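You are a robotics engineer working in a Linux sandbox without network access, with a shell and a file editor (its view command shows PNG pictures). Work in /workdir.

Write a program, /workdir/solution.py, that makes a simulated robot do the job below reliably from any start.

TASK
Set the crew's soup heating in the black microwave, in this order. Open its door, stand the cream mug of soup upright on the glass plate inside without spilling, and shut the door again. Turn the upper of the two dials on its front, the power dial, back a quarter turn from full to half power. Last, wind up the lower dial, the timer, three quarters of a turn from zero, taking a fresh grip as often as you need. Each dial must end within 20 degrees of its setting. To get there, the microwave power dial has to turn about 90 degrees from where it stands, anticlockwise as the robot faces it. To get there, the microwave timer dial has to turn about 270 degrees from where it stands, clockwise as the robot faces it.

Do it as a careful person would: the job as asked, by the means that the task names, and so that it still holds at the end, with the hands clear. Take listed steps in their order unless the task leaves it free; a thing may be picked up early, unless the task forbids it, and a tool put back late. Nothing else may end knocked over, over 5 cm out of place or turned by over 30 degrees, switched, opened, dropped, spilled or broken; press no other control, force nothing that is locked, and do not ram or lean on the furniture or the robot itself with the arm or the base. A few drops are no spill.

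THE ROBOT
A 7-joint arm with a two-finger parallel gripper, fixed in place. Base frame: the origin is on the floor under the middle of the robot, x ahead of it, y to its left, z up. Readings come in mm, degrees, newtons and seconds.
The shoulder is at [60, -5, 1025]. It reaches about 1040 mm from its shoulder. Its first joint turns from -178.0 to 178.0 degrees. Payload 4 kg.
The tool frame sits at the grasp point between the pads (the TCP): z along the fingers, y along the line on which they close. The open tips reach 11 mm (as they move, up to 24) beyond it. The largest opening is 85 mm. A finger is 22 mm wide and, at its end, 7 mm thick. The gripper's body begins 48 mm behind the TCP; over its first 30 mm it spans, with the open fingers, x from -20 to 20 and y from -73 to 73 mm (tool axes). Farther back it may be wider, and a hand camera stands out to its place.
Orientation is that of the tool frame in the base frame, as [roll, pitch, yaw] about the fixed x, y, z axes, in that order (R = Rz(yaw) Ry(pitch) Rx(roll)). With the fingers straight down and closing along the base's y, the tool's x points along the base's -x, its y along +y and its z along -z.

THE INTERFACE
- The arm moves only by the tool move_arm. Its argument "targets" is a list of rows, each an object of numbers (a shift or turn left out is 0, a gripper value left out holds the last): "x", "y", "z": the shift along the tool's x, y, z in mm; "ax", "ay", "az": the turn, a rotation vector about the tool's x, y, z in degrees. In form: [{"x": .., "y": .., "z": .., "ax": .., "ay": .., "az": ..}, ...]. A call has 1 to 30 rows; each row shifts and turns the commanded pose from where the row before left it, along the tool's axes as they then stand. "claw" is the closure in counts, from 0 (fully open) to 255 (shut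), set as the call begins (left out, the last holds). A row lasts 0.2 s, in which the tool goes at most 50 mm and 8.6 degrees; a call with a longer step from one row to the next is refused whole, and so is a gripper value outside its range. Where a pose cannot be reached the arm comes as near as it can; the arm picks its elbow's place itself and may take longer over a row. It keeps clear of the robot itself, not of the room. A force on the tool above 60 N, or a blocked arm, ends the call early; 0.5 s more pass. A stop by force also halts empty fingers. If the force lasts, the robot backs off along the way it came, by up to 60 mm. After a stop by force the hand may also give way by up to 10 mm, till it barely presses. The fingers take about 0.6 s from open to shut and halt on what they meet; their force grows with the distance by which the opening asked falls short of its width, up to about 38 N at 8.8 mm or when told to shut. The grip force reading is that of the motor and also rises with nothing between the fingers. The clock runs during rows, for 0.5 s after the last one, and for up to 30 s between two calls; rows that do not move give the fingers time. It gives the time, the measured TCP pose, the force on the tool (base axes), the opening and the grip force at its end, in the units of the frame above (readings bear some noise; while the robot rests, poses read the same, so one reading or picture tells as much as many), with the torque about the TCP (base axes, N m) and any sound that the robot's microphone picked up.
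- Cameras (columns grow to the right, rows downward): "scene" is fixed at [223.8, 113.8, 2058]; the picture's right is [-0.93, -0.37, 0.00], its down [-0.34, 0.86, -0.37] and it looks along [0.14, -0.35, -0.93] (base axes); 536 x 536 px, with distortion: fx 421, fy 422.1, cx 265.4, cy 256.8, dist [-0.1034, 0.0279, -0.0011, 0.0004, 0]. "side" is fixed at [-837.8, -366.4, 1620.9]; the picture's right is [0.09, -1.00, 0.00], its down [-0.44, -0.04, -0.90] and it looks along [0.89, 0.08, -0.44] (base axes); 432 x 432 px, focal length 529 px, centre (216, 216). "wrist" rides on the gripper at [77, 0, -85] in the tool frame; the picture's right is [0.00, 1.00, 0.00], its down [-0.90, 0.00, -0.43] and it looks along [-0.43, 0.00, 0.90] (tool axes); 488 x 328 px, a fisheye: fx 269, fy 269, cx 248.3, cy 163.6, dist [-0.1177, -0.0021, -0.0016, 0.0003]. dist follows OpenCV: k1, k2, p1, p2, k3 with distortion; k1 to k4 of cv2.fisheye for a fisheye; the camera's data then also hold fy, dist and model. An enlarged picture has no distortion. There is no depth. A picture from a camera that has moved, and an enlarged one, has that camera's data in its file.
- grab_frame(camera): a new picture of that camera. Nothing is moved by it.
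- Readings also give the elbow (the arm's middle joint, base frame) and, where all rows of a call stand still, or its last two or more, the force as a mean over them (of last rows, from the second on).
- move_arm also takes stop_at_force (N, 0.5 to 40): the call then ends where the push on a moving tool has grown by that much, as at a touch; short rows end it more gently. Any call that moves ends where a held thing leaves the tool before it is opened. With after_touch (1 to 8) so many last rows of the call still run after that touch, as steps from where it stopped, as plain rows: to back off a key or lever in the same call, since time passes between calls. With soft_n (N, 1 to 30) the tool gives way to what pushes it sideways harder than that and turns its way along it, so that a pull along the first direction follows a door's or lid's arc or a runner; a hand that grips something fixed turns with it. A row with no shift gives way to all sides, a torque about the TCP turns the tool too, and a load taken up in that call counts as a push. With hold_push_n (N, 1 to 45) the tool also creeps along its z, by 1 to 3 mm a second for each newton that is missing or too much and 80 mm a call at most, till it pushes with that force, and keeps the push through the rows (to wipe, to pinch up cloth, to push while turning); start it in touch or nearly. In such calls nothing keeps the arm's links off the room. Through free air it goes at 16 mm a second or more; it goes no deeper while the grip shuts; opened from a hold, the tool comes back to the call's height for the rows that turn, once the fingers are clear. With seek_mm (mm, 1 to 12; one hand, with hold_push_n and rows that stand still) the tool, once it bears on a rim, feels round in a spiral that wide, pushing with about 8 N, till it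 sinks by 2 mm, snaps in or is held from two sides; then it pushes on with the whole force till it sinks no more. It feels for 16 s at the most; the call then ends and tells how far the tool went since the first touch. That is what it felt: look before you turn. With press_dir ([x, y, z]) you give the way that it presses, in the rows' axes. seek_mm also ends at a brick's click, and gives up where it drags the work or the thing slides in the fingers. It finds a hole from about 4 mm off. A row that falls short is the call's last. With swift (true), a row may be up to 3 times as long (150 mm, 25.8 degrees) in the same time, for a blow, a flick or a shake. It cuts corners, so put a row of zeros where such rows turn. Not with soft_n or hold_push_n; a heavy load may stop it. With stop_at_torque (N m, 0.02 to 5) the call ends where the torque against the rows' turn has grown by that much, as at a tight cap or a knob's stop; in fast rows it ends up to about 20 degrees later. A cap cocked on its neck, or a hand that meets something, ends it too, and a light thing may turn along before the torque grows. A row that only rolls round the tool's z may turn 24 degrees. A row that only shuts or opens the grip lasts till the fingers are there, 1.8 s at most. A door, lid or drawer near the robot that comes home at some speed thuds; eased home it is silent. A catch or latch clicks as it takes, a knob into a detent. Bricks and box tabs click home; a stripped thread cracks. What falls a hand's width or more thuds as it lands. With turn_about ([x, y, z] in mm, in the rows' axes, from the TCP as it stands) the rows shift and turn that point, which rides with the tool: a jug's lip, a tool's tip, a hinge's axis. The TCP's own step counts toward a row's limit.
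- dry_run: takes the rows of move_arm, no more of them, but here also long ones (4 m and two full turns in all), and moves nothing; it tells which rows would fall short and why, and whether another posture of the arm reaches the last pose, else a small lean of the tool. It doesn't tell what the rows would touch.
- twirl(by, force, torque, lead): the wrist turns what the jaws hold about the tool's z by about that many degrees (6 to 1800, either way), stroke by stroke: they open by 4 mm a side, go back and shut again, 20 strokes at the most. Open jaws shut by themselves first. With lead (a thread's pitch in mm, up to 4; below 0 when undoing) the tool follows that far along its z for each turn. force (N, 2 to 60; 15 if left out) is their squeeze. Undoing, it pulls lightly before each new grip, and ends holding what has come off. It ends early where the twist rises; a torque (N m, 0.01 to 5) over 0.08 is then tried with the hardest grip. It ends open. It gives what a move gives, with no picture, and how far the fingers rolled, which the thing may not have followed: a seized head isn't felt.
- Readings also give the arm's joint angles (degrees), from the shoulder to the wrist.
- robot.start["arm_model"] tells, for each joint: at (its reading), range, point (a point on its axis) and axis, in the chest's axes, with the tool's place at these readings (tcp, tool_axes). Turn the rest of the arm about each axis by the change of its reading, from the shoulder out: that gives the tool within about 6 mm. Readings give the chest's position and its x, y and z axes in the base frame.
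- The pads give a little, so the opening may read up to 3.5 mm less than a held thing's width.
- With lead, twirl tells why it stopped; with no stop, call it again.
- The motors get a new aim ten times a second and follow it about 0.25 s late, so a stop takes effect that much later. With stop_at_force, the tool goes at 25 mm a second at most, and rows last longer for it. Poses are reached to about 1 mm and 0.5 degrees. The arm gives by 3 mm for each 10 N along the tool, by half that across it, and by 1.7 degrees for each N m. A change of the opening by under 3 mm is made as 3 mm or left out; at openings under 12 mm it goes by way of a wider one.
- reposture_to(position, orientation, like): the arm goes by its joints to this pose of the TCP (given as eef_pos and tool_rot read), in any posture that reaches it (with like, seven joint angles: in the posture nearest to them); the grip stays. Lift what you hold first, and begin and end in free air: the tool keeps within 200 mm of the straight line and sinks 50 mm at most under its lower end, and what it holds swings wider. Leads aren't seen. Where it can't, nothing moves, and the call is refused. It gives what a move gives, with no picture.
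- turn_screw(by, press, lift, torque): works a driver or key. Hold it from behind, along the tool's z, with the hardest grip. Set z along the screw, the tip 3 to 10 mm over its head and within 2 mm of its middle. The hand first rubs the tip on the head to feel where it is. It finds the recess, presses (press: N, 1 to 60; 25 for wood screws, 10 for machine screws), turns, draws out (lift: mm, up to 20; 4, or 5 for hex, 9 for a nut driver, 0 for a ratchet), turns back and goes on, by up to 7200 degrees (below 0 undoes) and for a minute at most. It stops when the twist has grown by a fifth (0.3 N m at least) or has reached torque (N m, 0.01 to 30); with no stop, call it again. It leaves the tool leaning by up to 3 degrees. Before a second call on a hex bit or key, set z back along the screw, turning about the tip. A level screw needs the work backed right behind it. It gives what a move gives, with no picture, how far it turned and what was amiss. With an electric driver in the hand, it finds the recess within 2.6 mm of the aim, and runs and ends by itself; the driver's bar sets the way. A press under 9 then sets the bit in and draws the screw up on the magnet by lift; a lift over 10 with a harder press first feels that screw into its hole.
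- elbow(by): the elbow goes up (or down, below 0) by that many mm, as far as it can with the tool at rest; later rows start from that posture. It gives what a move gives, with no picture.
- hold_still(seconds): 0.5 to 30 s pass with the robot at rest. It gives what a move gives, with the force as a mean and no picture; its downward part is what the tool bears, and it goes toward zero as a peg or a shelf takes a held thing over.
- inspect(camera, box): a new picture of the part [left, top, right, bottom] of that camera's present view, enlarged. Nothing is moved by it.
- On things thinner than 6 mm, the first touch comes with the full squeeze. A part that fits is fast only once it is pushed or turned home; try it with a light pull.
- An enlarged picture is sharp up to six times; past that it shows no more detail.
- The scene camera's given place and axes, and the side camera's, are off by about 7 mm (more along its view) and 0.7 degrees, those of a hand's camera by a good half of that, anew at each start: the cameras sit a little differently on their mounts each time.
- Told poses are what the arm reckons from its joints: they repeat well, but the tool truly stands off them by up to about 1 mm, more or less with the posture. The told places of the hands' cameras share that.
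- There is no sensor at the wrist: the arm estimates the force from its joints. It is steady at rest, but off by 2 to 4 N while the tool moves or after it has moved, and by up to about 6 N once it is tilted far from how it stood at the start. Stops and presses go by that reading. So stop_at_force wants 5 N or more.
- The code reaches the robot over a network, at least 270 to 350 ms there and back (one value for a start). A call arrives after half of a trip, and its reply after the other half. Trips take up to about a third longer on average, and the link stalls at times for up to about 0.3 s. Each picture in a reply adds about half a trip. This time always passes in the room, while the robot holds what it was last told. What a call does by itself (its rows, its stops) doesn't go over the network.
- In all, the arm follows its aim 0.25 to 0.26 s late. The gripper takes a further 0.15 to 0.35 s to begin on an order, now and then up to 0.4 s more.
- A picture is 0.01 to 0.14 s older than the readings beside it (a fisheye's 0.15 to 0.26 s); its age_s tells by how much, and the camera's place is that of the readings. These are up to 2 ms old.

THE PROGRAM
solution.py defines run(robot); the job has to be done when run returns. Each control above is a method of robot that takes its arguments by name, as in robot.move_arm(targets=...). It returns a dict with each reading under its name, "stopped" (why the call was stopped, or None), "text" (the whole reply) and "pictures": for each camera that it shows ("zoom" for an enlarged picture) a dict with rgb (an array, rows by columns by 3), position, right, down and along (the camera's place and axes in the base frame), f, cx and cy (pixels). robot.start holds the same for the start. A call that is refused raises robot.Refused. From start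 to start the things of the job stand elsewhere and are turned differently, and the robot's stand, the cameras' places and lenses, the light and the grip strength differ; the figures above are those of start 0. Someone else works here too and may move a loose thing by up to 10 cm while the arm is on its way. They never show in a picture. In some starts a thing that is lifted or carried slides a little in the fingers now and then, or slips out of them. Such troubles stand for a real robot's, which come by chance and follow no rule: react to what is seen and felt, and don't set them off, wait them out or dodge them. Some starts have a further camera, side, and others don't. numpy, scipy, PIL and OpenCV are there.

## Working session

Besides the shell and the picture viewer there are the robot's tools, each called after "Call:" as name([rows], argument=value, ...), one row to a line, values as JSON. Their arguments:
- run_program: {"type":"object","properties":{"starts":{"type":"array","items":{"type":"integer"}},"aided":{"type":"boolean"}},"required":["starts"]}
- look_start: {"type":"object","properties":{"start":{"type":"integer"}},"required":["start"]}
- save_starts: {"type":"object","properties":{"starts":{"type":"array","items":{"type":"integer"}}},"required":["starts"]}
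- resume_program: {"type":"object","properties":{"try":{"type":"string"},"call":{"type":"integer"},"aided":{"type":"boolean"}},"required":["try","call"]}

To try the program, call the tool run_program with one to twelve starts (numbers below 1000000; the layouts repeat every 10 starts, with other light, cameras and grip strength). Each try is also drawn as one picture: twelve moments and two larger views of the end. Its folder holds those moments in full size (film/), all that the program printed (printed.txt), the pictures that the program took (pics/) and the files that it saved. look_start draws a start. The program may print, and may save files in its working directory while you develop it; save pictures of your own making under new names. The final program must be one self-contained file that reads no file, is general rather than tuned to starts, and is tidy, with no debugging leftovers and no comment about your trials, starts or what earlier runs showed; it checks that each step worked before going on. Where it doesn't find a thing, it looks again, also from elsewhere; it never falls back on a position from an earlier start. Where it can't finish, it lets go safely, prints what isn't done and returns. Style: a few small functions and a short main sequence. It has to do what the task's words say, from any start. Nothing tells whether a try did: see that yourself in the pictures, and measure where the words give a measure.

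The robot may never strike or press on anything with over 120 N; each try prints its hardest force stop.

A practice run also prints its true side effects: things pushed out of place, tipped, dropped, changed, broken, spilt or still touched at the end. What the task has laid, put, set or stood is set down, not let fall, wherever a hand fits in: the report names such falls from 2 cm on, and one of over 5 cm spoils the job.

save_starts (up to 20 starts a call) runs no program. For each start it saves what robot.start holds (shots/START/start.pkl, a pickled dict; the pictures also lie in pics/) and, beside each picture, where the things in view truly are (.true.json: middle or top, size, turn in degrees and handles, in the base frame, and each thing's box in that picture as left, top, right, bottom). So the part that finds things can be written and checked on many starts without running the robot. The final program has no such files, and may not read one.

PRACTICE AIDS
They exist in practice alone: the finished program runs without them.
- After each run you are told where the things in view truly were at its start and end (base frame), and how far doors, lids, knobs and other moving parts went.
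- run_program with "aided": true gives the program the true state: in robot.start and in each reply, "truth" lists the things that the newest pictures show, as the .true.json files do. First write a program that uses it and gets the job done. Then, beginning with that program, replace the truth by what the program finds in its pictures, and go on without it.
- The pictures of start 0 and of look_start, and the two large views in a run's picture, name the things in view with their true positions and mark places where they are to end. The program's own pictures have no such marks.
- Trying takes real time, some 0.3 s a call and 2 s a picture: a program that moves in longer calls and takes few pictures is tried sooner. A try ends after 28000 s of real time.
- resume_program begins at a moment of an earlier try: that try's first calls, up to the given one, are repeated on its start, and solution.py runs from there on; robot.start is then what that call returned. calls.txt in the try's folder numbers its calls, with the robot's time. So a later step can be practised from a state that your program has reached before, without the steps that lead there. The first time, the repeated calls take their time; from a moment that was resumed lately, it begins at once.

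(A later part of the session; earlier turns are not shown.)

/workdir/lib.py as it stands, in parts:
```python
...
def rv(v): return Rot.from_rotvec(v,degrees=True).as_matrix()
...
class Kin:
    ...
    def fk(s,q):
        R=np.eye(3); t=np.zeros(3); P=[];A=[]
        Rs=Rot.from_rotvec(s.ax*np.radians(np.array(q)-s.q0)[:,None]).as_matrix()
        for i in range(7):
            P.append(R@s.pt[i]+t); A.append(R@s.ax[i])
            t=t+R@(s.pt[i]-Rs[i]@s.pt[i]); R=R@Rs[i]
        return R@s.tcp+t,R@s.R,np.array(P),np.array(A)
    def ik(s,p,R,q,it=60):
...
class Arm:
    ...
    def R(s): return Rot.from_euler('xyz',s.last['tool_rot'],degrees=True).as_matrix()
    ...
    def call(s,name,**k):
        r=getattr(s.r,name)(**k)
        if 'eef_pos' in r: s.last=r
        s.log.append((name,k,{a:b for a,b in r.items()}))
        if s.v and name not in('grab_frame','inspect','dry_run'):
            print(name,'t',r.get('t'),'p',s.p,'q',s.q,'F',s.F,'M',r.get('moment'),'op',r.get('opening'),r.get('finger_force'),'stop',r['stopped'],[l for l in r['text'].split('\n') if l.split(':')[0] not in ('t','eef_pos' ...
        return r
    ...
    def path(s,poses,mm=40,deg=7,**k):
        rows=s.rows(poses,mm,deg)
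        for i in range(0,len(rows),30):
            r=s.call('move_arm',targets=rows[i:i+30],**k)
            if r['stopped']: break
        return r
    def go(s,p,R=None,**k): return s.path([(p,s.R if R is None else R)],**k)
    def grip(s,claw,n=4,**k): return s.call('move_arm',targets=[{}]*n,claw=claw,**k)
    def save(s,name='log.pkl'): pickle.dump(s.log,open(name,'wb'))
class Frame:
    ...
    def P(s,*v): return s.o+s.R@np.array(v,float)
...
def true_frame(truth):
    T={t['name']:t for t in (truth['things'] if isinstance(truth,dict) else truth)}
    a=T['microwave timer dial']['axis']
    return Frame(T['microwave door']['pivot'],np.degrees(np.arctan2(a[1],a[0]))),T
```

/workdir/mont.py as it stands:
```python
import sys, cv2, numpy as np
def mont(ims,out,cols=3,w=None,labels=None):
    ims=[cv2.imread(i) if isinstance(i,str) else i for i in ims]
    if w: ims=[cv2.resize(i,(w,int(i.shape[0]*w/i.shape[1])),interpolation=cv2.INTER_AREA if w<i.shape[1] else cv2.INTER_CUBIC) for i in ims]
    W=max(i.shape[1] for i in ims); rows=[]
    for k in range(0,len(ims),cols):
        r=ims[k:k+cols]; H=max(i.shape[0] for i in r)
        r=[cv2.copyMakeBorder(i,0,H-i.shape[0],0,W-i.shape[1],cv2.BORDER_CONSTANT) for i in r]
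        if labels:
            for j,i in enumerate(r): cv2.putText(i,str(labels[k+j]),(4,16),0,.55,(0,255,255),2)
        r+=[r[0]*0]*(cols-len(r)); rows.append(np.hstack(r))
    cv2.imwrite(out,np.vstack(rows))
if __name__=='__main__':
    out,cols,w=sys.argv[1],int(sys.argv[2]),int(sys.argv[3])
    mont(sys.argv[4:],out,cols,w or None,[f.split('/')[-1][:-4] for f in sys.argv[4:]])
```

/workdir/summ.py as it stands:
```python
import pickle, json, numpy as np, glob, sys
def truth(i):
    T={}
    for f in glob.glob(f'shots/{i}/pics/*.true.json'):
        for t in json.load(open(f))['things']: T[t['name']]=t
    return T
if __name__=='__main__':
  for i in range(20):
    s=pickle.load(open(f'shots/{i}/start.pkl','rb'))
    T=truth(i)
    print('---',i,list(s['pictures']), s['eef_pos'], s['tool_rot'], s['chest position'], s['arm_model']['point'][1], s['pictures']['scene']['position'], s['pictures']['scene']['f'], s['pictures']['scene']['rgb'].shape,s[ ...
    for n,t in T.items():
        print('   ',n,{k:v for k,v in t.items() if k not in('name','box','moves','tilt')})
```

View /workdir/v/a.png

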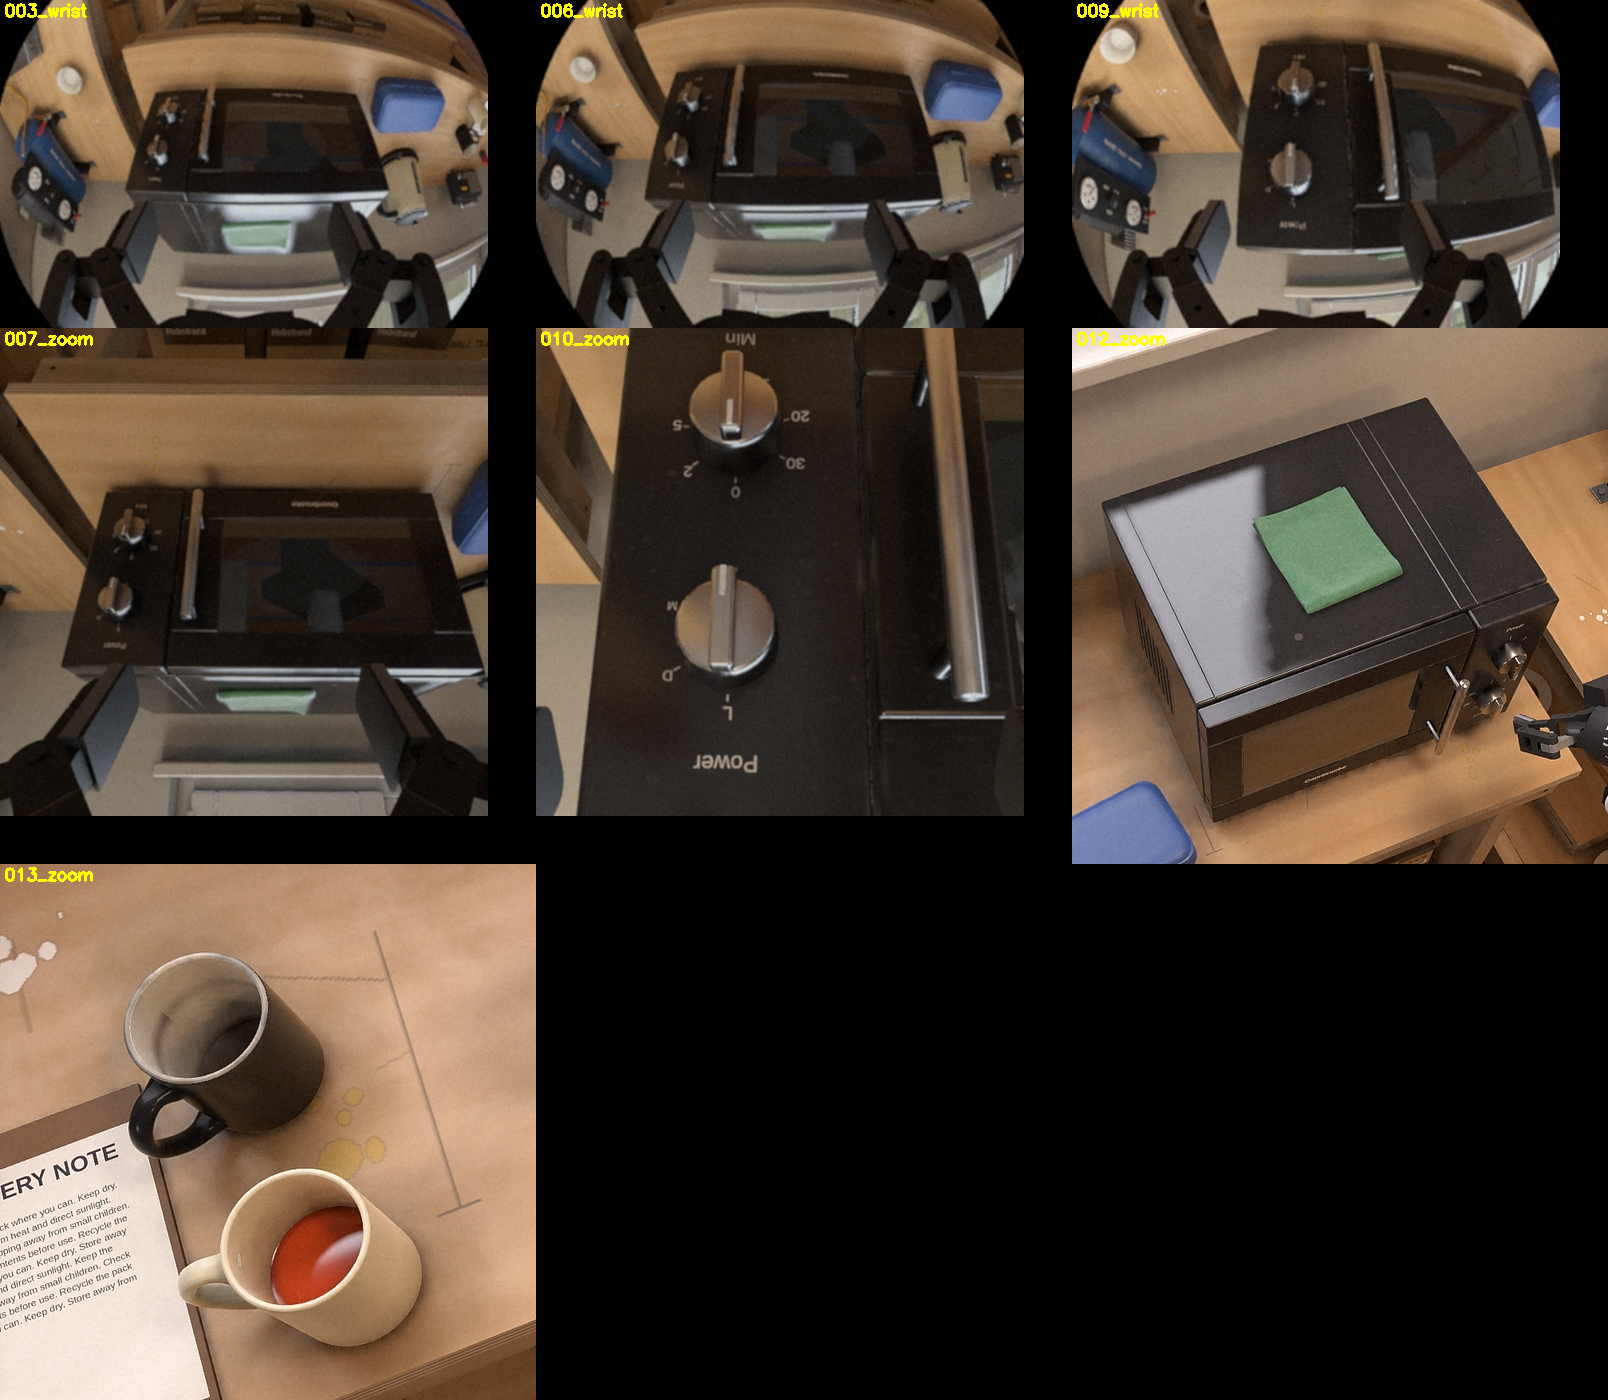

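```bash
cd /workdir; cat >> lib.py <<'E'
def project(c,P):
    d=np.asarray(P,float)-c['position']
    x,y,z=d@np.array(c['right']),d@np.array(c['down']),d@np.array(c['along'])
    k=c.get('dist'); 
    if c.get('model')=='fisheye':
        r=np.hypot(x,y)+1e-9; t=np.arctan2(r,z); t2=t*t
        s=t*(1+t2*(k[0]+t2*(k[1]+t2*(k[2]+t2*k[3]))))/r; u,v=x*s,y*s
    else:
        u,v=x/z,y/z
        if k is not None:
            r2=u*u+v*v; s=1+r2*(k[0]+r2*(k[1]+r2*k[4]))
            u,v=u*s+2*k[2]*u*v+k[3]*(r2+2*u*u), v*s+k[2]*(r2+2*v*v)+2*k[3]*u*v
    return np.stack([c['cx']+c['f']*u,c['cy']+c.get('fy',c['f'])*v],-1)
def rays(c,uv):
    uv=np.asarray(uv,float).reshape(-1,1,2)
    K=np.array([[c['f'],0,c['cx']],[0,c.get('fy',c['f']),c['cy']],[0,0,1]])
    if c.get('model')=='fisheye': n=cv2.fisheye.undistortPoints(uv,K,np.array(c['dist'],float))
    else: n=cv2.undistortPoints(uv,K,np.array(c.get('dist',np.zeros(5)),float))
    n=n.reshape(-1,2)
    return n[:,:1]*c['right']+n[:,1:]*c['down']+c['along']
def loadpic(f):
    import json
    c={k:(np.array(v) if isinstance(v,list) else v) for k,v in json.load(open(f[:-4]+'.json')).items()}
    c['rgb']=cv2.imread(f)[...,::-1].copy(); return c
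def ortho(c,o,u,v,nu,nv,res=1):
    """picture resampled on the plane o+i*u+j*v"""
    i,j=np.meshgrid(np.arange(int(nu/res))*res,np.arange(int(nv/res))*res)
    uv=project(c,np.array(o)+i[...,None]*np.array(u)+j[...,None]*np.array(v)).astype(np.float32)
    return cv2.remap(c['rgb'],uv[...,0],uv[...,1],cv2.INTER_CUBIC)
E
cat > solution.py <<'E'
import sys; sys.path.insert(0,'/workdir')
from lib import *
def shot(a,boxes=([84,0,404,320],)):
    a.call('grab_frame',camera='wrist')
    for b in boxes: a.call('inspect',camera='wrist',box=list(b))
def run(robot):
    a=Arm(robot)
    M,T=true_frame(robot.start['truth'])
    try:
        a.go(M.P(-250,-250,1250),M.T(0,60,180))
        shot(a)
        a.go(M.P(-130,-380,1120),M.T(0,45,180)); shot(a,[[154,20,334,200],[154,100,334,280]])
        a.go(M.P(-130,-400,1080),M.T(0,25,180)); shot(a,[[154,20,334,200],[154,100,334,280]])
        a.go(M.P(-130,-480,1080),M.T(35,35,180)); shot(a,[[124,20,364,260]])
        a.go(M.P(-130,-330,1150),M.T(0,70,180))
        def H(ang,back=0):
            D=Frame(M.o,M.yaw-ang); R=D.T(0,70,180)
            return D.P(-38,-317,1060)-R[:,2]*back,R
        a.go(*H(0,70),claw=120); shot(a)
        a.go(*H(0,0),mm=15,stop_at_force=15); shot(a)
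        a.grip(255); a.grip(255); a.grip(255)
        a.path([H(x) for x in np.arange(0.5,4.1,.5)]); 
        for k in range(4,88,12):
            a.path([H(x) for x in np.arange(k+3,k+13,3)])
            print([t['now'] for t in a.call('grab_frame',camera='scene')['truth'] if t['name']=='microwave door'])
        a.grip(120); a.go(*H(88,110)); 
        a.call('grab_frame',camera='scene');a.call('grab_frame',camera='side')
        a.go(M.P(-200,-230,1250),M.T(0,60,180),claw=0); shot(a)
        a.go(M.P(-130,-250,1120),M.T(10,40,180)); shot(a)
        a.go(M.P(-60,-230,1050),M.T(15,25,180)); shot(a)
        a.call('grab_frame',camera='scene');a.call('inspect',camera='side',box=[200,100,432,332])
    finally: a.save()
E
```

```text
(no output)
```

Call:
run_program(starts=[0], aided=true)

```text
start 0: the program ran to its end; ended at 60 s after 54 calls; force stops 1, the hardest at 73 N; side effects: microwave door is still touched; picture: runs/003_start0/film.png
truly, at the start (base frame, mm): microwave door middle [363.0, -511.0, 1001.0], turned to 0.0 degrees (shut 0.0, open 100.0); crew mug middle [794.0, 20.0, 907.0], turned 37.0 degrees; microwave power dial middle [182.0, -653.0, 1054.0], turned to 180.0 degrees (shut 0.0, open 180.0); microwave timer dial middle [182.0, -653.0, 957.0], turned to 0.0 degrees (shut 0.0, open 300.0); lunch box lid middle [582.0, -270.0, 927.0], turned to -0.0 degrees (shut 0.0, open 105.0); lunch box middle [580.0, -269.0, 881.0], turned 53.0 degrees
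truly, at the end (base frame, mm): microwave door middle [316.0, -445.0, 1001.0], turned to 27.2 degrees (shut 0.0, open 100.0); crew mug middle [794.0, 20.0, 907.0], turned 37.0 degrees; microwave plate top [474.0, -634.0, 912.0], turned -135.0 degrees; microwave power dial middle [182.0, -653.0, 1054.0], turned to 180.0 degrees (shut 0.0, open 180.0); microwave timer dial middle [182.0, -653.0, 957.0], turned to 0.0 degrees (shut 0.0, open 300.0); crew towel middle [438.0, -665.0, 1133.0], its own corners [[452.0, -765.0, 1131.0], [456.0, -761.0, 1133.0], [453.0, -758.0, 1134.0], [448.0, -759.0, 1136.0]], 27% lying open; microwave turntable middle [474.0, -634.0, 908.0], turned to 0.0 degrees (shut 0.0, open 90.0)
truly, parts that move: microwave door turns from 0 (shut) to 100 (open) degrees: 0 at the start, 0 to 32.6 on the way, 27.2 at the end; microwave power dial turns from 0 (shut) to 180 (open) degrees: 180 at the start, 180 to 180 on the way, 180 at the end; microwave timer dial turns from 0 (shut) to 300 (open) degrees: 0 at the start, 0 to 0 on the way, 0 at the end; lunch box lid turns from 0 (shut) to 105 (open) degrees: -0 at the start, -0 to -0 on the way, -0 at the end; microwave turntable turns from 0 (shut) to 90 (open) degrees: 0 at the start, 0 to 0 on the way, 0 at the end; air compressor drain valve turns from 0 (shut) to 80 (open) degrees: 0 at the start, 0 to 0 on the way, 0 at the end; air compressor regulator turns from 0 (shut) to 270 (open) degrees: 135 at the start, 135 to 135 on the way, 135 at the end; air clamp air valve turns from 0 (shut) to 50 (open) degrees: -0 at the start, -0 to -0 on the way, -0 at the end
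 row 1 (row 1: joint 3, 7 at its end (1 is at the shoulder); short by 31.0 mm and 6.0 degrees)', "joints allow a turn about the tool's z of: [0.0, -350.0]"]
[32.1]
move_arm t 43.9 p [ 157.6 -411.5 1059.9] q [  91.2   -2.2  172.   105.2   -1.4   52.9 -175.3] F [ 2.2 -2.4 -2.7] M [0.26, -0.44, 0.08] op 12.0 38.1 stop None ['out of reach, approached as far as the arm can: row 1 (row 1: joint 3, 7 at its end (1 is at the shoulder); short by 32.0 mm and 6.0 degrees)', "joints allow a turn about the tool's z of: [0.0, -350.0]"]
[32.1]
move_arm t 45.5 p [ 157.1 -408.9 1060. ] q [  91.2   -1.8  171.9  105.6   -1.2   52.9 -176. ] F [ 2.  -1.7 -1.8] M [0.33, -0.3, 0.15] op 12.0 37.8 stop None ['out of reach, approached as far as the arm can: row 1 (row 1: joint 3, 7 at its end (1 is at the shoulder); short by 34.0 mm and 6.0 degrees)', "joints allow a turn about the tool's z of: [0.0, -350.0]"]
[32.6]
move_arm t 49.0 p [ 157.2 -409.1 1060.7] q [  91.1   -1.8  171.8  105.4   -1.2   53.1 -175.9] F [-0.1 -1.1  0.5] M [0.15, -0.07, -0.08] op 44.8 0.1 stop None ['mean force: [-0.29, -1.63, -0.25]', "joints allow a turn about the tool's z of: [0.0, -350.0]"]
move_arm t 50.1 p [ 157.2 -409.2 1060.8] q [  91.1   -1.8  171.8  105.4   -1.2   53.1 -175.9] F [-0.4 -1.1  0.4] M [0.14, -0.11, -0.08] op 44.8 0.0 stop None ['out of reach, approached as far as the arm can: row 1 (row 1: joint 3, 7 at its end (1 is at the shoulder); short by 39.0 mm and 6.0 degrees)', "joints allow a turn about the tool's z of: [0.0, -350.0]"]
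move_arm t 53.1 p [ 169.8 -400.1 1250.6] q [  53.3    3.7  151.    79.7  -25.4   84.4 -129.1] F [ 0.2 -1.8  0.6] M [0.38, 0.09, 0.03] op 84.7 0.1 stop None ["joints allow a turn about the tool's z of: [40.0, -300.0]"]
move_arm t 55.8 p [ 206.7 -463.9 1123.5] q [ 40.7  -6.2 138.9 108.2 -51.7  54.3 -88.7] F [-0.4 -1.4 10.1] M [0.17, 0.44, 0.63] op 85.7 2.5 stop None ["joints allow a turn about the tool's z of: [80.0, -360.0]"]
move_arm t 58.1 p [ 214.9 -482.  1122.7] q [ 39.7 -11.2 136.1 108.3 -55.9  51.7 -78.1] F [ 0.8 -1.   4.2] M [0.03, 0.79, 0.24] op 85.1 1.8 stop stopped in row 3: the force on the tool passed its limit at 73 N (the readings are from after the stop); the commanded pose is now the measured one ["joints allow a turn about the tool's z of: [100.0, -360.0]", 'stops so far: 1, the hardest at 73 N', 'stopped in row 3: the force on the tool passed its limit at 73 N (the readings are from after the stop); the commanded pose is now the measured one']
```

```bash
cd /workdir; sed -e 's/"joints allow a turn about the tool.s z of://' runs/003_start0/printed.txt | cut -c1-260 | head -24; ls runs/003_start0/pics | grep png | tr '\n' ' '
```

```text
move_arm t 2.3 p [ 121.1 -378.8 1250.5] q [ -18.8  -15.6   58.7   82.    -3.3   81.1 -145.4] F [-0.2 -0.7 -0.9] M [-0.01, -0.01, 0.27] op 85.1 0.1 stop None [ [40.0, -360.0]"]
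move_arm t 5.5 p [ 114.  -555.2 1119.3] q [  25.7  -29.9  105.7   93.1   -2.9   43.9 -132.4] F [ 0.4 -1.2  1.2] M [0.14, 0.08, 0.19] op 85.1 0.0 stop None [ [70.0, -360.0]"]
move_arm t 8.7 p [ 101.1 -570.1 1080.8] q [  17.1  -51.2   95.9  108.9   -4.2   17.7 -116.2] F [ 1.7 -1.9  2.5] M [0.37, 0.41, 0.17] op 85.1 0.1 stop None [ [110.0, -360.0]"]
move_arm t 12.4 p [  43.  -626.4 1079.9] q [  44.1  -64.8  104.5   45.9    8.    87.6 -101.2] F [ 0.7 -0.7  1. ] M [0.2, 0.28, 0.18] op 85.1 0.1 stop None [ [90.0, -300.0]"]
move_arm t 15.8 p [ 149.7 -520.8 1149.7] q [  53.5  -25.5  119.6   70.7   13.4   77.3 -153.8] F [ 1.5 -1.5  1.2] M [0.17, 0.15, 0.03] op 85.1 0.0 stop None [ [30.0, -360.0]"]
move_arm t 17.9 p [ 207.1 -559.3 1125.9] q [  67.   -32.1  123.5   64.7   19.8   76.8 -160.5] F [ 0.4 -1.6 -0.1] M [0.27, 0.06, -0.05] op 45.2 0.0 stop None [ [20.0, -360.0]"]
move_arm t 22.5 p [ 223.4 -575.4 1059.2] q [  69.1  -36.   125.5   71.5   22.8   67.2 -163.1] F [ 0.4 -1.4  0.2] M [0.27, -0.05, 0.03] op 45.2 0.0 stop None [ [30.0, -360.0]"]
move_arm t 26.6 p [ 223.4 -575.6 1059.7] q [  69.1  -36.   125.6   71.3   22.8   67.3 -163.1] F [-1.2  0.2 -0.1] M [0.19, -0.06, -0.08] op 12.0 38.3 stop None ['mean force: [0.03, -1.26, 0.16]',  [30.0, -360.0]"]
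move_arm t 28.3 p [ 223.4 -575.6 1059.7] q [  69.2  -36.   125.6   71.2   22.9   67.4 -163.2] F [-2.3  0.8  0.1] M [0.15, 0.05, 0.06] op 12.0 37.6 stop None ['mean force: [-2.13, 0.57, 0.43]',  [30.0, -360.0]"]
move_arm t 29.9 p [ 223.4 -575.6 1059.7] q [  69.3  -36.   125.6   71.2   22.9   67.5 -163.2] F [-2.7  1.4  0.5] M [0.21, 0.0, 0.15] op 12.0 38.5 stop None ['mean force: [-2.3, 0.65, 0.42]',  [30.0, -360.0]"]
move_arm t 32.4 p [ 211.3 -559.3 1059.9] q [  65.7  -32.1  125.5   77.6   21.1   63.  -166.9] F [-0.7 -3.2  1.6] M [0.36, -0.02, -0.14] op 12.0 37.7 stop None [ [20.0, -360.0]"]
move_arm t 34.0 p [ 179.1 -498.7 1059.7] q [  60.1  -19.3  130.    91.5   12.4   56.3 -172.2] F [-1.6 -1.9  0.7] M [0.13, -0.07, -0.01] op 12.0 37.7 stop None [ [10.0, -360.0]"]
[15.9]
move_arm t 36.2 p [ 160.9 -435.7 1059.8] q [  61.3   -6.1  139.1  102.7    2.7   52.7 -175.4] F [ 0.  -1.8 -0.7] M [-0.01, -0.08, 0.07] op 12.0 38.4 stop None [ [0.0, -360.0]"]
[27.8]
move_arm t 39.2 p [ 157.7 -413.9 1060. ] q [  91.4   -2.5  172.1  104.9   -1.2   52.9 -175.5] F [ 0.6 -1.8 -1.2] M [0.07, -0.06, -0.19] op 12.0 37.8 stop None ['out of reach, approached as far as the arm can: row 2 (row 2: joint 3, 7 at its end (1 is at the sh
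[31.7]
move_arm t 40.8 p [ 157.6 -411.5 1059.9] q [  91.3   -2.2  172.   105.3   -1.1   52.9 -175.9] F [ 1.9 -3.4 -3. ] M [0.25, -0.23, -0.27] op 12.0 37.5 stop None ['out of reach, approached as far as the arm can: row 1 (row 1: joint 3, 7 at its end (1 is at the sh
[32.1]
move_arm t 42.3 p [ 157.6 -411.5 1059.9] q [  91.2   -2.2  172.   105.3   -1.3   52.9 -175.3] F [ 2.4 -2.6 -3. ] M [0.25, -0.42, 0.03] op 12.0 37.3 stop None ['out of reach, approached as far as the arm can: row 1 (row 1: joint 3, 7 at its end (1 is at the sho
[32.1]
move_arm t 43.9 p [ 157.6 -411.5 1059.9] q [  91.2   -2.2  172.   105.2   -1.4   52.9 -175.3] F [ 2.2 -2.4 -2.7] M [0.26, -0.44, 0.08] op 12.0 38.1 stop None ['out of reach, approached as far as the arm can: row 1 (row 1: joint 3, 7 at its end (1 is at the sho
[32.1]
move_arm t 45.5 p [ 157.1 -408.9 1060. ] q [  91.2   -1.8  171.9  105.6   -1.2   52.9 -176. ] F [ 2.  -1.7 -1.8] M [0.33, -0.3, 0.15] op 12.0 37.8 stop None ['out of reach, approached as far as the arm can: row 1 (row 1: joint 3, 7 at its end (1 is at the shou
000_scene.png 000_side.png 000_wrist.png 002_wrist.png 003_zoom.png 006_wrist.png 007_zoom.png 008_zoom.png 010_wrist.png 011_zoom.png 012_zoom.png 015_wrist.png 016_zoom.png 020_wrist.png 021_zoom.png 023_wrist.png 025_zoom.png 033_scene.png 035_scene.png 037_scene.png 039_scene.png 041_scene.png 043_scene.png 045_scene.png 048_scene.png 049_side.png 051_wrist.png 052_zoom.png 055_wrist.png 056_zoom.png 058_wrist.png 059_zoom.png 060_scene.png 061_zoom.png 
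```

View /workdir/runs/003_start0/film.png

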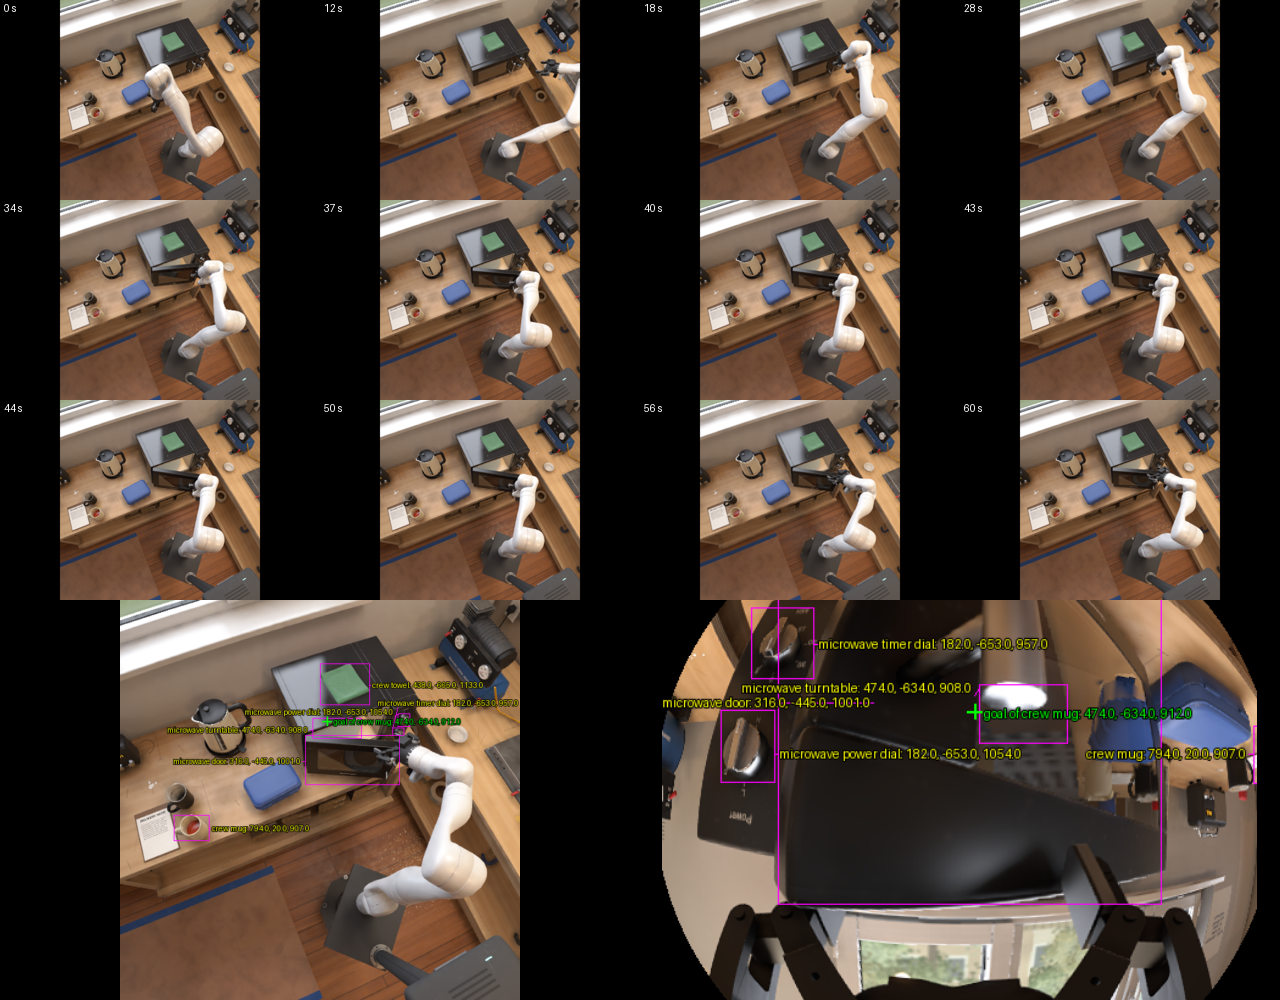

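```bash
cd /workdir; ls runs/003_start0; cat > t1.py <<'E'
from lib import *
import sys
run=sys.argv[1]; st=pickle.load(open(f'shots/{sys.argv[2]}/start.pkl','rb')); K=Kin(st)
import os
log=pickle.load(open(run+'/log.pkl' if os.path.exists(run+'/log.pkl') else 'log.pkl','rb'))
last=st
for name,k,r in log:
    if name=='move_arm':
        q=np.array(last['joint angles']); p,R,_,_=K.fk(q)
        for row in k['targets']:
            g=lambda s:row.get(s,0)
            d=R@[g('x'),g('y'),g('z')]; w=np.array([g('ax'),g('ay'),g('az')])
            for j in range(2):
                p=p+d/2; R=R@rv(w/2); q,e=K.ik(p,R,q)
        q1=np.array(r['joint angles']); p1,R1,P,A=K.fk(q1)
        print(len(k['targets']),q1,'diff',q1-q,'fk err',p1-r['eef_pos'],'elbow',r['elbow'], K.fk(q)[2][3].round())
    if 'joint angles' in r: last=r
E
python3 t1.py runs/003_start0 0
```

```text
calls.txt
film
film.png
log.pkl
pics
printed.txt
solution.py
8 [ -18.8  -15.6   58.7   82.    -3.3   81.1 -145.4] diff [-0.4  0.3  0.1 -0.3 -0.4  0.3  0.6] fk err [0.9 0.2 0. ] elbow [-44.9, 27.1, 1431.0] [ -47.   27. 1431.]
6 [  25.7  -29.9  105.7   93.1   -2.9   43.9 -132.4] diff [-0.5 -0.6 -1.2  0.1  1.5 -0.1 -1.4] fk err [0.5 0.3 0.1] elbow [-118.9, -101.0, 1392.9] [-114. -101. 1395.]
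3 [  17.1  -51.2   95.9  108.9   -4.2   17.7 -116.2] diff [ 0.1  0.  -0.   0.  -0.5 -0.1  0.4] fk err [0.8 0.4 0.1] elbow [-245.9, -107.0, 1293.9] [-246. -107. 1293.]
6 [  44.1  -64.8  104.5   45.9    8.    87.6 -101.2] diff [ 0.2  0.1  0.6 -0.4 -0.3  0.4  0.3] fk err [ 0.5  0.1 -0.5] elbow [-202.1, -272.9, 1210.1] [-203. -272. 1209.]
8 [  53.5  -25.5  119.6   70.7   13.4   77.3 -153.8] diff [-0.2  0.3 -0.   0.4 -0.1 -0.6 -0.3] fk err [ 0.3  0.3 -0.1] elbow [-33.0, -150.0, 1406.8] [ -33. -152. 1406.]
2 [  67.   -32.1  123.5   64.7   19.8   76.8 -160.5] diff [ 0.1 -0.3 -0.3 -0.4  0.3  0.5  0.1] fk err [0.3 0.4 0.3] elbow [-12.0, -208.1, 1384.0] [ -11. -206. 1385.]
5 [  69.1  -36.   125.5   71.5   22.8   67.2 -163.1] diff [-0.2 -0.3 -0.4 -0.   0.2  0.3  0.1] fk err [ 0.8  0.6 -0.3] elbow [-11.9, -231.9, 1368.0] [ -11. -231. 1369.]
4 [  69.1  -36.   125.6   71.3   22.8   67.3 -163.1] diff [ 0.   0.   0.1 -0.2  0.   0.1  0. ] fk err [-0.3 -0.2 -0. ] elbow [-12.1, -233.0, 1368.1] [ -12. -233. 1368.]
4 [  69.2  -36.   125.6   71.2   22.9   67.4 -163.2] diff [ 0.1  0.   0.  -0.1  0.1  0.1 -0.1] fk err [-0.  -0.3  0.4] elbow [-12.1, -233.0, 1368.1] [ -12. -233. 1368.]
4 [  69.3  -36.   125.6   71.2   22.9   67.5 -163.2] diff [0.1 0.  0.  0.  0.  0.1 0. ] fk err [0.7 0.4 0.2] elbow [-12.1, -233.0, 1368.1] [ -12. -233. 1368.]
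8 [  65.7  -32.1  125.5   77.6   21.1   63.  -166.9] diff [-0.5  0.2 -0.2  0.7 -0.2 -1.1 -0.3] fk err [ 0.6  0.3 -0.5] elbow [-15.9, -206.0, 1383.9] [ -15. -208. 1383.]
4 [  60.1  -19.3  130.    91.5   12.4   56.3 -172.2] diff [ 2.5  1.5  4.6  0.1 -2.9 -0.6  2.5] fk err [0.1 0.  0.2] elbow [7.1, -125.0, 1422.9] [  -4. -130. 1420.]
4 [  61.3   -6.1  139.1  102.7    2.7   52.7 -175.4] diff [-1.  -0.2 -1.3 -0.   0.4 -0.1 -0.4] fk err [ 0.4 -0.2  0.1] elbow [55.1, -42.9, 1444.0] [  57.  -43. 1444.]
4 [  91.4   -2.5  172.1  104.9   -1.2   52.9 -175.5] diff [ 54.4 -13.4  48.7  -7.1  10.2  -1.4  -0.8] fk err [0.3 0.1 0. ] elbow [78.2, -17.1, 1445.1] [ 137.   39. 1437.]
5 [  91.3   -2.2  172.   105.3   -1.1   52.9 -175.9] diff [ 54.7 -30.7  40.4 -12.2  21.7  -9.9  -0.9] fk err [-0.5  0.4 -0.5] elbow [78.0, -14.0, 1445.1] [ 234.  109. 1392.]
7 [  91.2   -2.2  172.   105.3   -1.3   52.9 -175.3] diff [ 61.  -50.7  33.2 -13.8  30.4 -27.1  -0.3] fk err [-0.3  0.4 -0.5] elbow [78.0, -15.0, 1445.1] [ 343.  146. 1300.]
9 [  91.2   -2.2  172.   105.2   -1.4   52.9 -175.3] diff [ 70.2 -69.9  22.  -11.4  34.1 -50.4  -0.3] fk err [ 0.2 -0.2  0.2] elbow [78.0, -15.0, 1445.1] [ 431.  124. 1181.]
10 [  91.2   -1.8  171.9  105.6   -1.2   52.9 -176. ] diff [ 77.2 -81.2  11.7  -3.8  33.2 -64.1  -1. ] fk err [0.1 0.1 0.1] elbow [78.1, -12.1, 1445.1] [ 466.   83. 1100.]
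4 [  91.1   -1.8  171.8  105.4   -1.2   53.1 -175.9] diff [-0.1  0.  -0.1 -0.2  0.   0.2  0.1] fk err [ 0.1 -0.   0.5] elbow [78.1, -12.1, 1445.1] [  79.  -12. 1445.]
9 [  91.1   -1.8  171.8  105.4   -1.2   53.1 -175.9] diff [ 75.2 -69.4   9.1  20.3  30.5 -63.9  -0.9] fk err [0.1 0.1 0.4] elbow [78.1, -12.1, 1445.1] [ 440.   90. 1183.]
5 [  53.3    3.7  151.    79.7  -25.4   84.4 -129.1] diff [-26.8   1.3 -24.    0.8  -2.6   0.9   2.4] fk err [-0.  -0.3 -0.1] elbow [91.9, 14.0, 1444.0] [  81.   15. 1445.]
4 [ 40.7  -6.2 138.9 108.2 -51.7  54.3 -88.7] diff [-12.8  -0.4 -14.6  -0.2   2.   -1.3  -2. ] fk err [ 0.2 -0.  -0.4] elbow [38.8, -39.8, 1444.0] [  51.  -42. 1444.]
3 [ 39.7 -11.2 136.1 108.3 -55.9  51.7 -78.1] diff [ -5.7  17.2   5.2 -10.5  24.   16.1 -30. ] fk err [-0.7 -0.6 -0.1] elbow [10.8, -61.9, 1437.9] [ -66. -151. 1397.]
```

```bash
cd /workdir; cat > t2.py <<'E'
from lib import *
from mont import mont
M=Frame([475,-379],-45)
ims=[]
for n in ['003','007','008','011','012','016']:
    c=loadpic(f'runs/003_start0/pics/{n}_zoom.png')
    if n=='003':
        im=ortho(c,M.P(0,40,1160),-M.R[:,1],[0,0,-1],540,330,.5)[...,::-1].copy()
        im=(255*(im/255.)**.6).astype(np.uint8)
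        for y in range(0,-500,-50): cv2.putText(im,str(y),(2*(40-y),12),0,.4,(0,255,255)); cv2.line(im,(2*(40-y),0),(2*(40-y),25),(0,255,255))
        for z in range(850,1160,50): cv2.putText(im,str(z),(0,2*(1160-z)),0,.4,(0,255,255)); cv2.line(im,(0,2*(1160-z)),(40,2*(1160-z)),(0,255,255))
        cv2.imwrite('v/b.png',im)
    else:
        ims.append(c['rgb'][::-1,::-1,::-1].copy())
mont(ims+[cv2.imread('runs/003_start0/pics/025_zoom.png')],'v/a.png',3)
E
python3 t2.py
```

```text
(no output)
```

View /workdir/v/a.png

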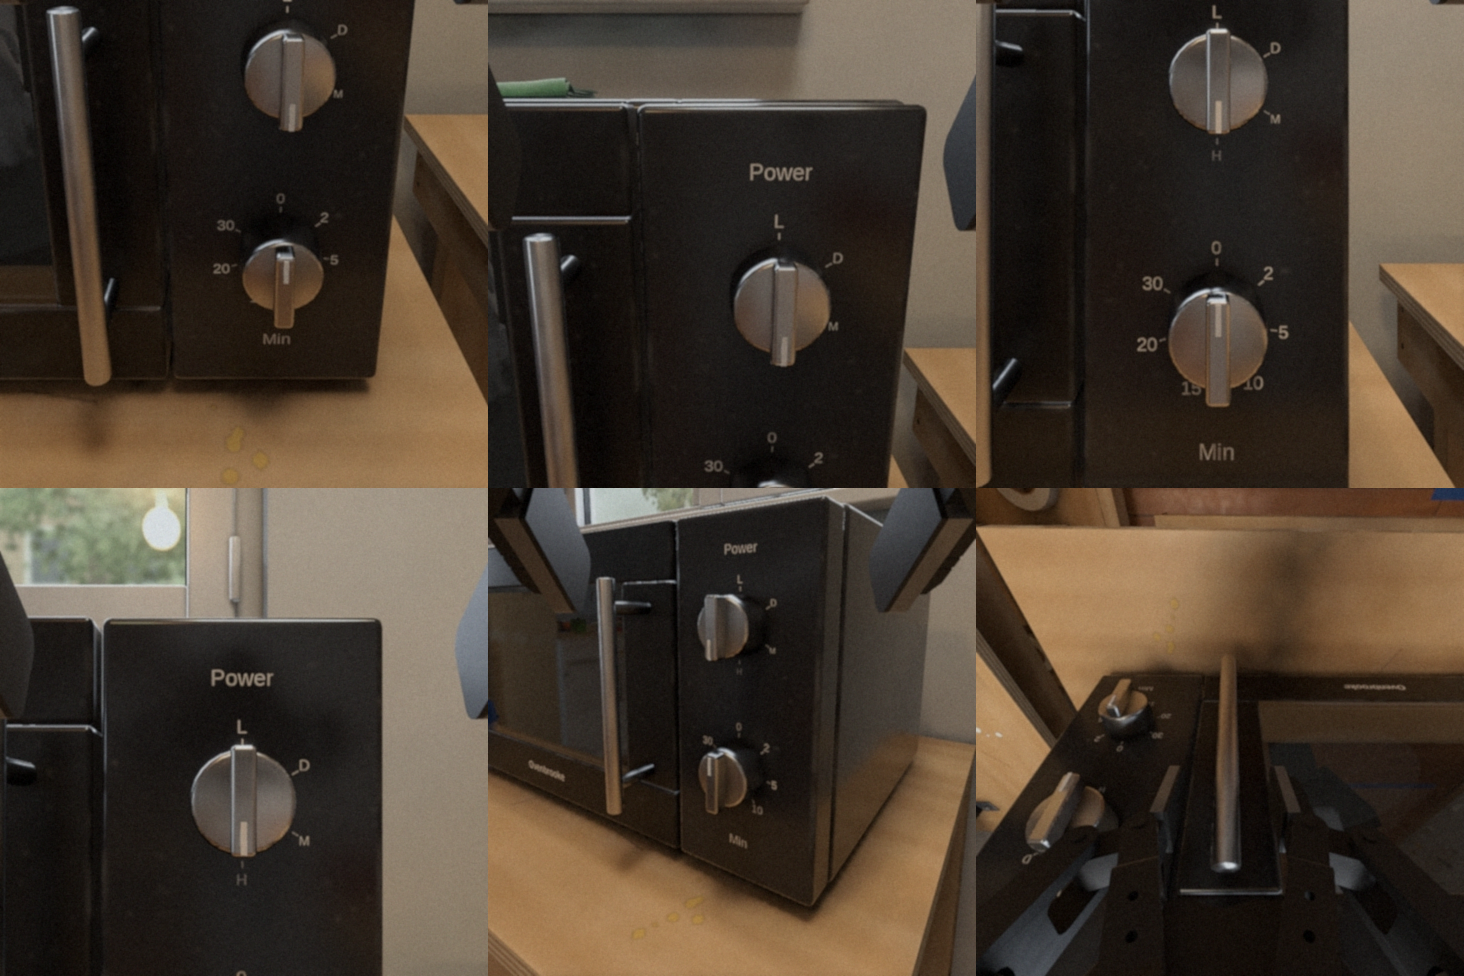

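View /workdir/v/b.png

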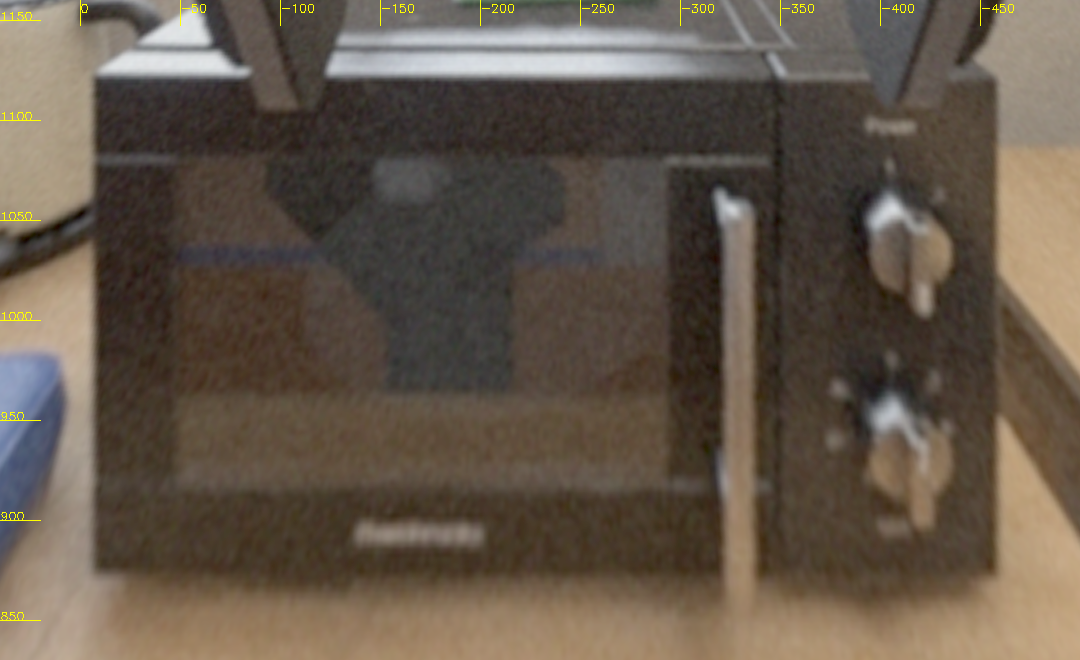

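```bash
cd /workdir; cat > t3.py <<'E'
from lib import *
from scipy.optimize import least_squares
M=Frame([475,-379],-45)
C={n:loadpic(f'runs/003_start0/pics/{n}_zoom.png') for n in ['003','007','008','011','012','016','025']}
obs={
'Power':{'008':(292,173),'012':(242,190),'016':(252,59)},
'Min':{'007':(276,339),'011':(240,452),'016':(250,353)},
'0':{'007':(280,199),'008':(284,437),'011':(240,247),'016':(250,239)},
'L':{'008':(291,222),'011':(241,12),'012':(242,239),'016':(251,91)},
'30':{'007':(225,225),'008':(225,466),'011':(176,283),'016':(219,252)},
'D':{'007':(342,30),'008':(350,258),'011':(299,48),'012':(304,278),'016':(285,115)},
'TR':{'008':(438,106),'012':(381,132),'016':(340,9)},
'BR':{'007':(375,377),'016':(324,418)},
'gapT':{'008':(147,106),'012':(101,132),'016':(190,32)},
'gapB':{'007':(170,377),'016':(193,362)},
'htop':{'007':(63,8),'008':(52,236),'016':(117,90),'025':(487-250,487-378)},
'hbot':{'007':(97,381),'016':(125,324),'025':(487-251,487-168)},
'prt':{'007':(293,38),'008':(296,267),'011':(242,32),'012':(243,259),'016':(222,109)},
'prb':{'007':(291,130),'008':(296,365),'011':(242,133),'012':(243,368),'016':(222,171)},
'trt':{'007':(285,259),'011':(242,303),'016':(222,268)},
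'trb':{'007':(284,327),'011':(242,406),'016':(223,324)},
'pdisc':{'007':(290,77),'008':(294,304),'011':(243,84),'012':(243,315),'016':(235,138)},
'tdisc':{'007':(283,274),'011':(242,341),'016':(235,293)},
'post':{'007':(92,33),'008':(83,264),'016':(162,120)},
}
def adj(c,x):
    A=np.array([c['right'],c['down'],c['along']]).T; B=A@rv(x[3:6]); d=dict(c)
    d.update(position=c['position']+A@x[:3],right=B[:,0],down=B[:,1],along=B[:,2]); return d
names=list(obs)
def res(x):
    P=x[6:].reshape(-1,3); r=[x[:3]/4,x[3:6]/.4]; D={n:adj(c,x) for n,c in C.items()}
    for n,p in zip(names,P):
        for v,uv in obs[n].items(): r.append(project(D[v],M.P(*p))-(487-np.array(uv)))
    g=dict(zip(names,P))
    r.append(np.r_[g['htop'][:2]-[-38,-317],g['hbot'][:2]-[-38,-317],g['pdisc'][1:]-[-401,1054],g['tdisc'][1:]-[-401,957]]*2)
    return np.concatenate(r)
s=least_squares(res,np.r_[np.zeros(6),np.tile([0,-400,1000],len(names))],loss='soft_l1')
np.set_printoptions(precision=2)
print(s.x[:6],np.sqrt(np.mean(s.fun**2)))
for n,p in zip(names,s.x[6:].reshape(-1,3)): print(n,p)
np.save('mount0.npy',s.x[:6])
c=adj(C['003'],s.x)
im=ortho(c,M.P(s.x[6],40,1160),-M.R[:,1],[0,0,-1],540,330,.5)[...,::-1].copy()
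im=(255*(im/255.)**.6).astype(np.uint8)
for y in range(0,-500,-50): cv2.putText(im,str(y),(2*(40-y),12),0,.4,(0,255,255)); cv2.line(im,(2*(40-y),0),(2*(40-y),25),(0,255,255))
for z in range(850,1160,50): cv2.putText(im,str(z),(0,2*(1160-z)),0,.4,(0,255,255)); cv2.line(im,(0,2*(1160-z)),(40,2*(1160-z)),(0,255,255))
cv2.imwrite('v/b.png',im)
E
python3 t3.py
```

```text
[ 2.66  4.53 -2.7   0.08  0.3  -0.18] 0.6927026753023137
Power [  -0.6  -400.72 1102.71]
Min [  -0.01 -400.95  903.17]
0 [  -0.82 -400.69  987.2 ]
L [  -1.22 -400.84 1083.7 ]
30 [  -0.75 -374.47  972.49]
D [  -0.33 -424.85 1068.92]
TR [   3.58 -455.24 1126.6 ]
BR [   3.21 -455.93  874.75]
gapT [   5.08 -345.14 1126.73]
gapB [   4.57 -343.88  872.49]
htop [ -37.86 -316.77 1085.67]
hbot [ -39.18 -316.7   915.35]
prt [ -30.02 -400.59 1072.83]
prb [ -32.46 -400.96 1036.21]
trt [ -32.33 -400.78  975.86]
trb [ -31.97 -401.14  939.15]
pdisc [ -18.81 -401.15 1054.15]
tdisc [ -18.75 -401.25  956.74]
post [   5.   -316.09 1065.38]
```

View /workdir/v/b.png

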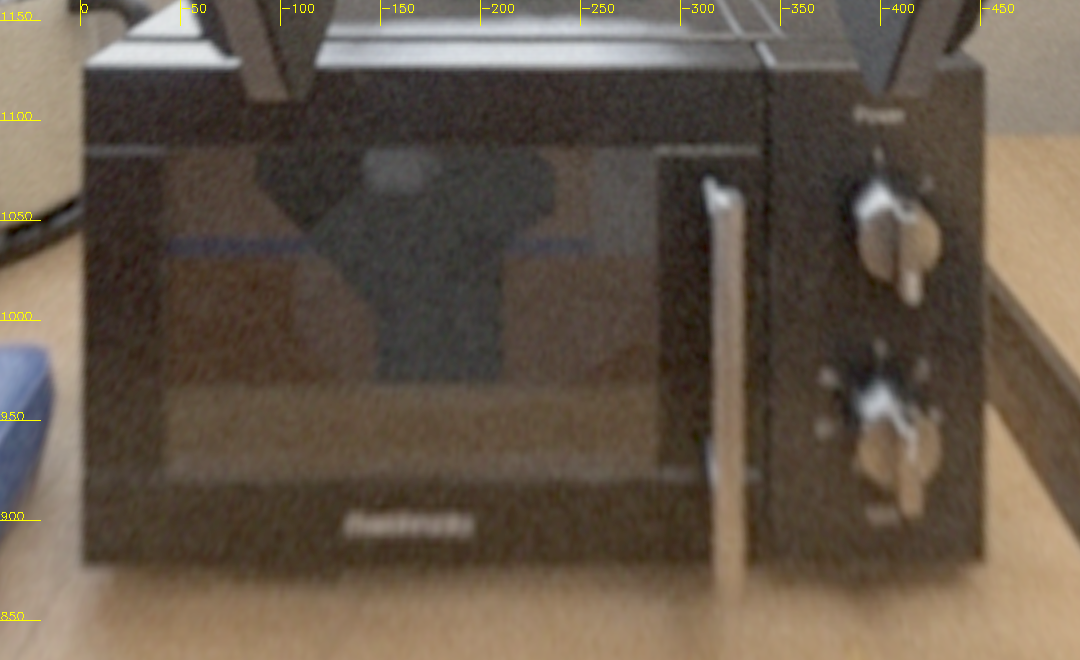

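```bash
cd /workdir; cat > t4.py <<'E'
from lib import *
from mont import mont
from summ import truth
def frame(i):
    return true_frame(list(truth(i).values()))[0]
def grid(im,x0,y0,res,step=100):
    H,W=im.shape[:2]
    for y in range(-1000,1200,step):
        u=int((y0-y)/res); cv2.line(im,(u,0),(u,H),(0,255,255),1) if y%200==0 else None; cv2.putText(im,str(y),(u,12),0,.35,(0,255,255))
    for x in range(-1000,1200,step):
        v=int((x0-x)/res); cv2.line(im,(0,v),(W,v),(0,255,255),1) if x%200==0 else None; cv2.putText(im,str(x),(0,v),0,.35,(0,255,255))
    return im
if __name__=='__main__':
  ims=[]
  for i,z in [(1,860),(11,860),(11,1130),(19,1130)]:
    s=pickle.load(open(f'shots/{i}/start.pkl','rb')); M=frame(i); c=s['pictures']['scene']
    im=ortho(c,M.P(500,900,z),-M.R[:,1],-M.R[:,0],1800,1300,2)[...,::-1].copy()
    ims.append(grid(im,500,900,2))
  mont(ims,'v/a.png',2)
  def hit(c,uv,k,val):
    r=rays(c,uv)[0]; return c['position']+r*(val-c['position'][k])/r[k]
  s=pickle.load(open(f'shots/0/start.pkl','rb')); c=s['pictures']['scene']
  print('mast base',hit(c,(349,476),2,740),'robot base',hit(c,(335,402),2,740), [hit(c,uv,2,740) for uv in [(313,353),(275,462),(360,490)]])
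  print('mast up',hit(c,(410,515),1,0))
  s=pickle.load(open(f'shots/7/start.pkl','rb')); c=s['pictures']['side']; k=432/500
  print(c['position'],[hit(c,np.array(uv)*k,1,0) for uv in [(45,460),(28,280),(5,100),(65,75),(30,50),(135,435)]])
E
python3 t4.py
```

```text
mast base [-53.2 163.4 740. ] robot base [ 50.9 -17.9 740. ] [array([ 161.7, -132.8,  740. ]), array([158.7, 203.9, 740. ]), array([-94.5, 187.8, 740. ])]
mast up [ 836.    0. 3766.]
[-1260.4  -254.8  1669.6] [array([-522.8,   -0. , 1102.2]), array([-502.3,    0. , 1346.2]), array([-504.4,    0. , 1558.7]), array([-233.7,    0. , 1554.7]), array([-392.7,    0. , 1602.1]), array([115.6,   0. , 680.7])]
```

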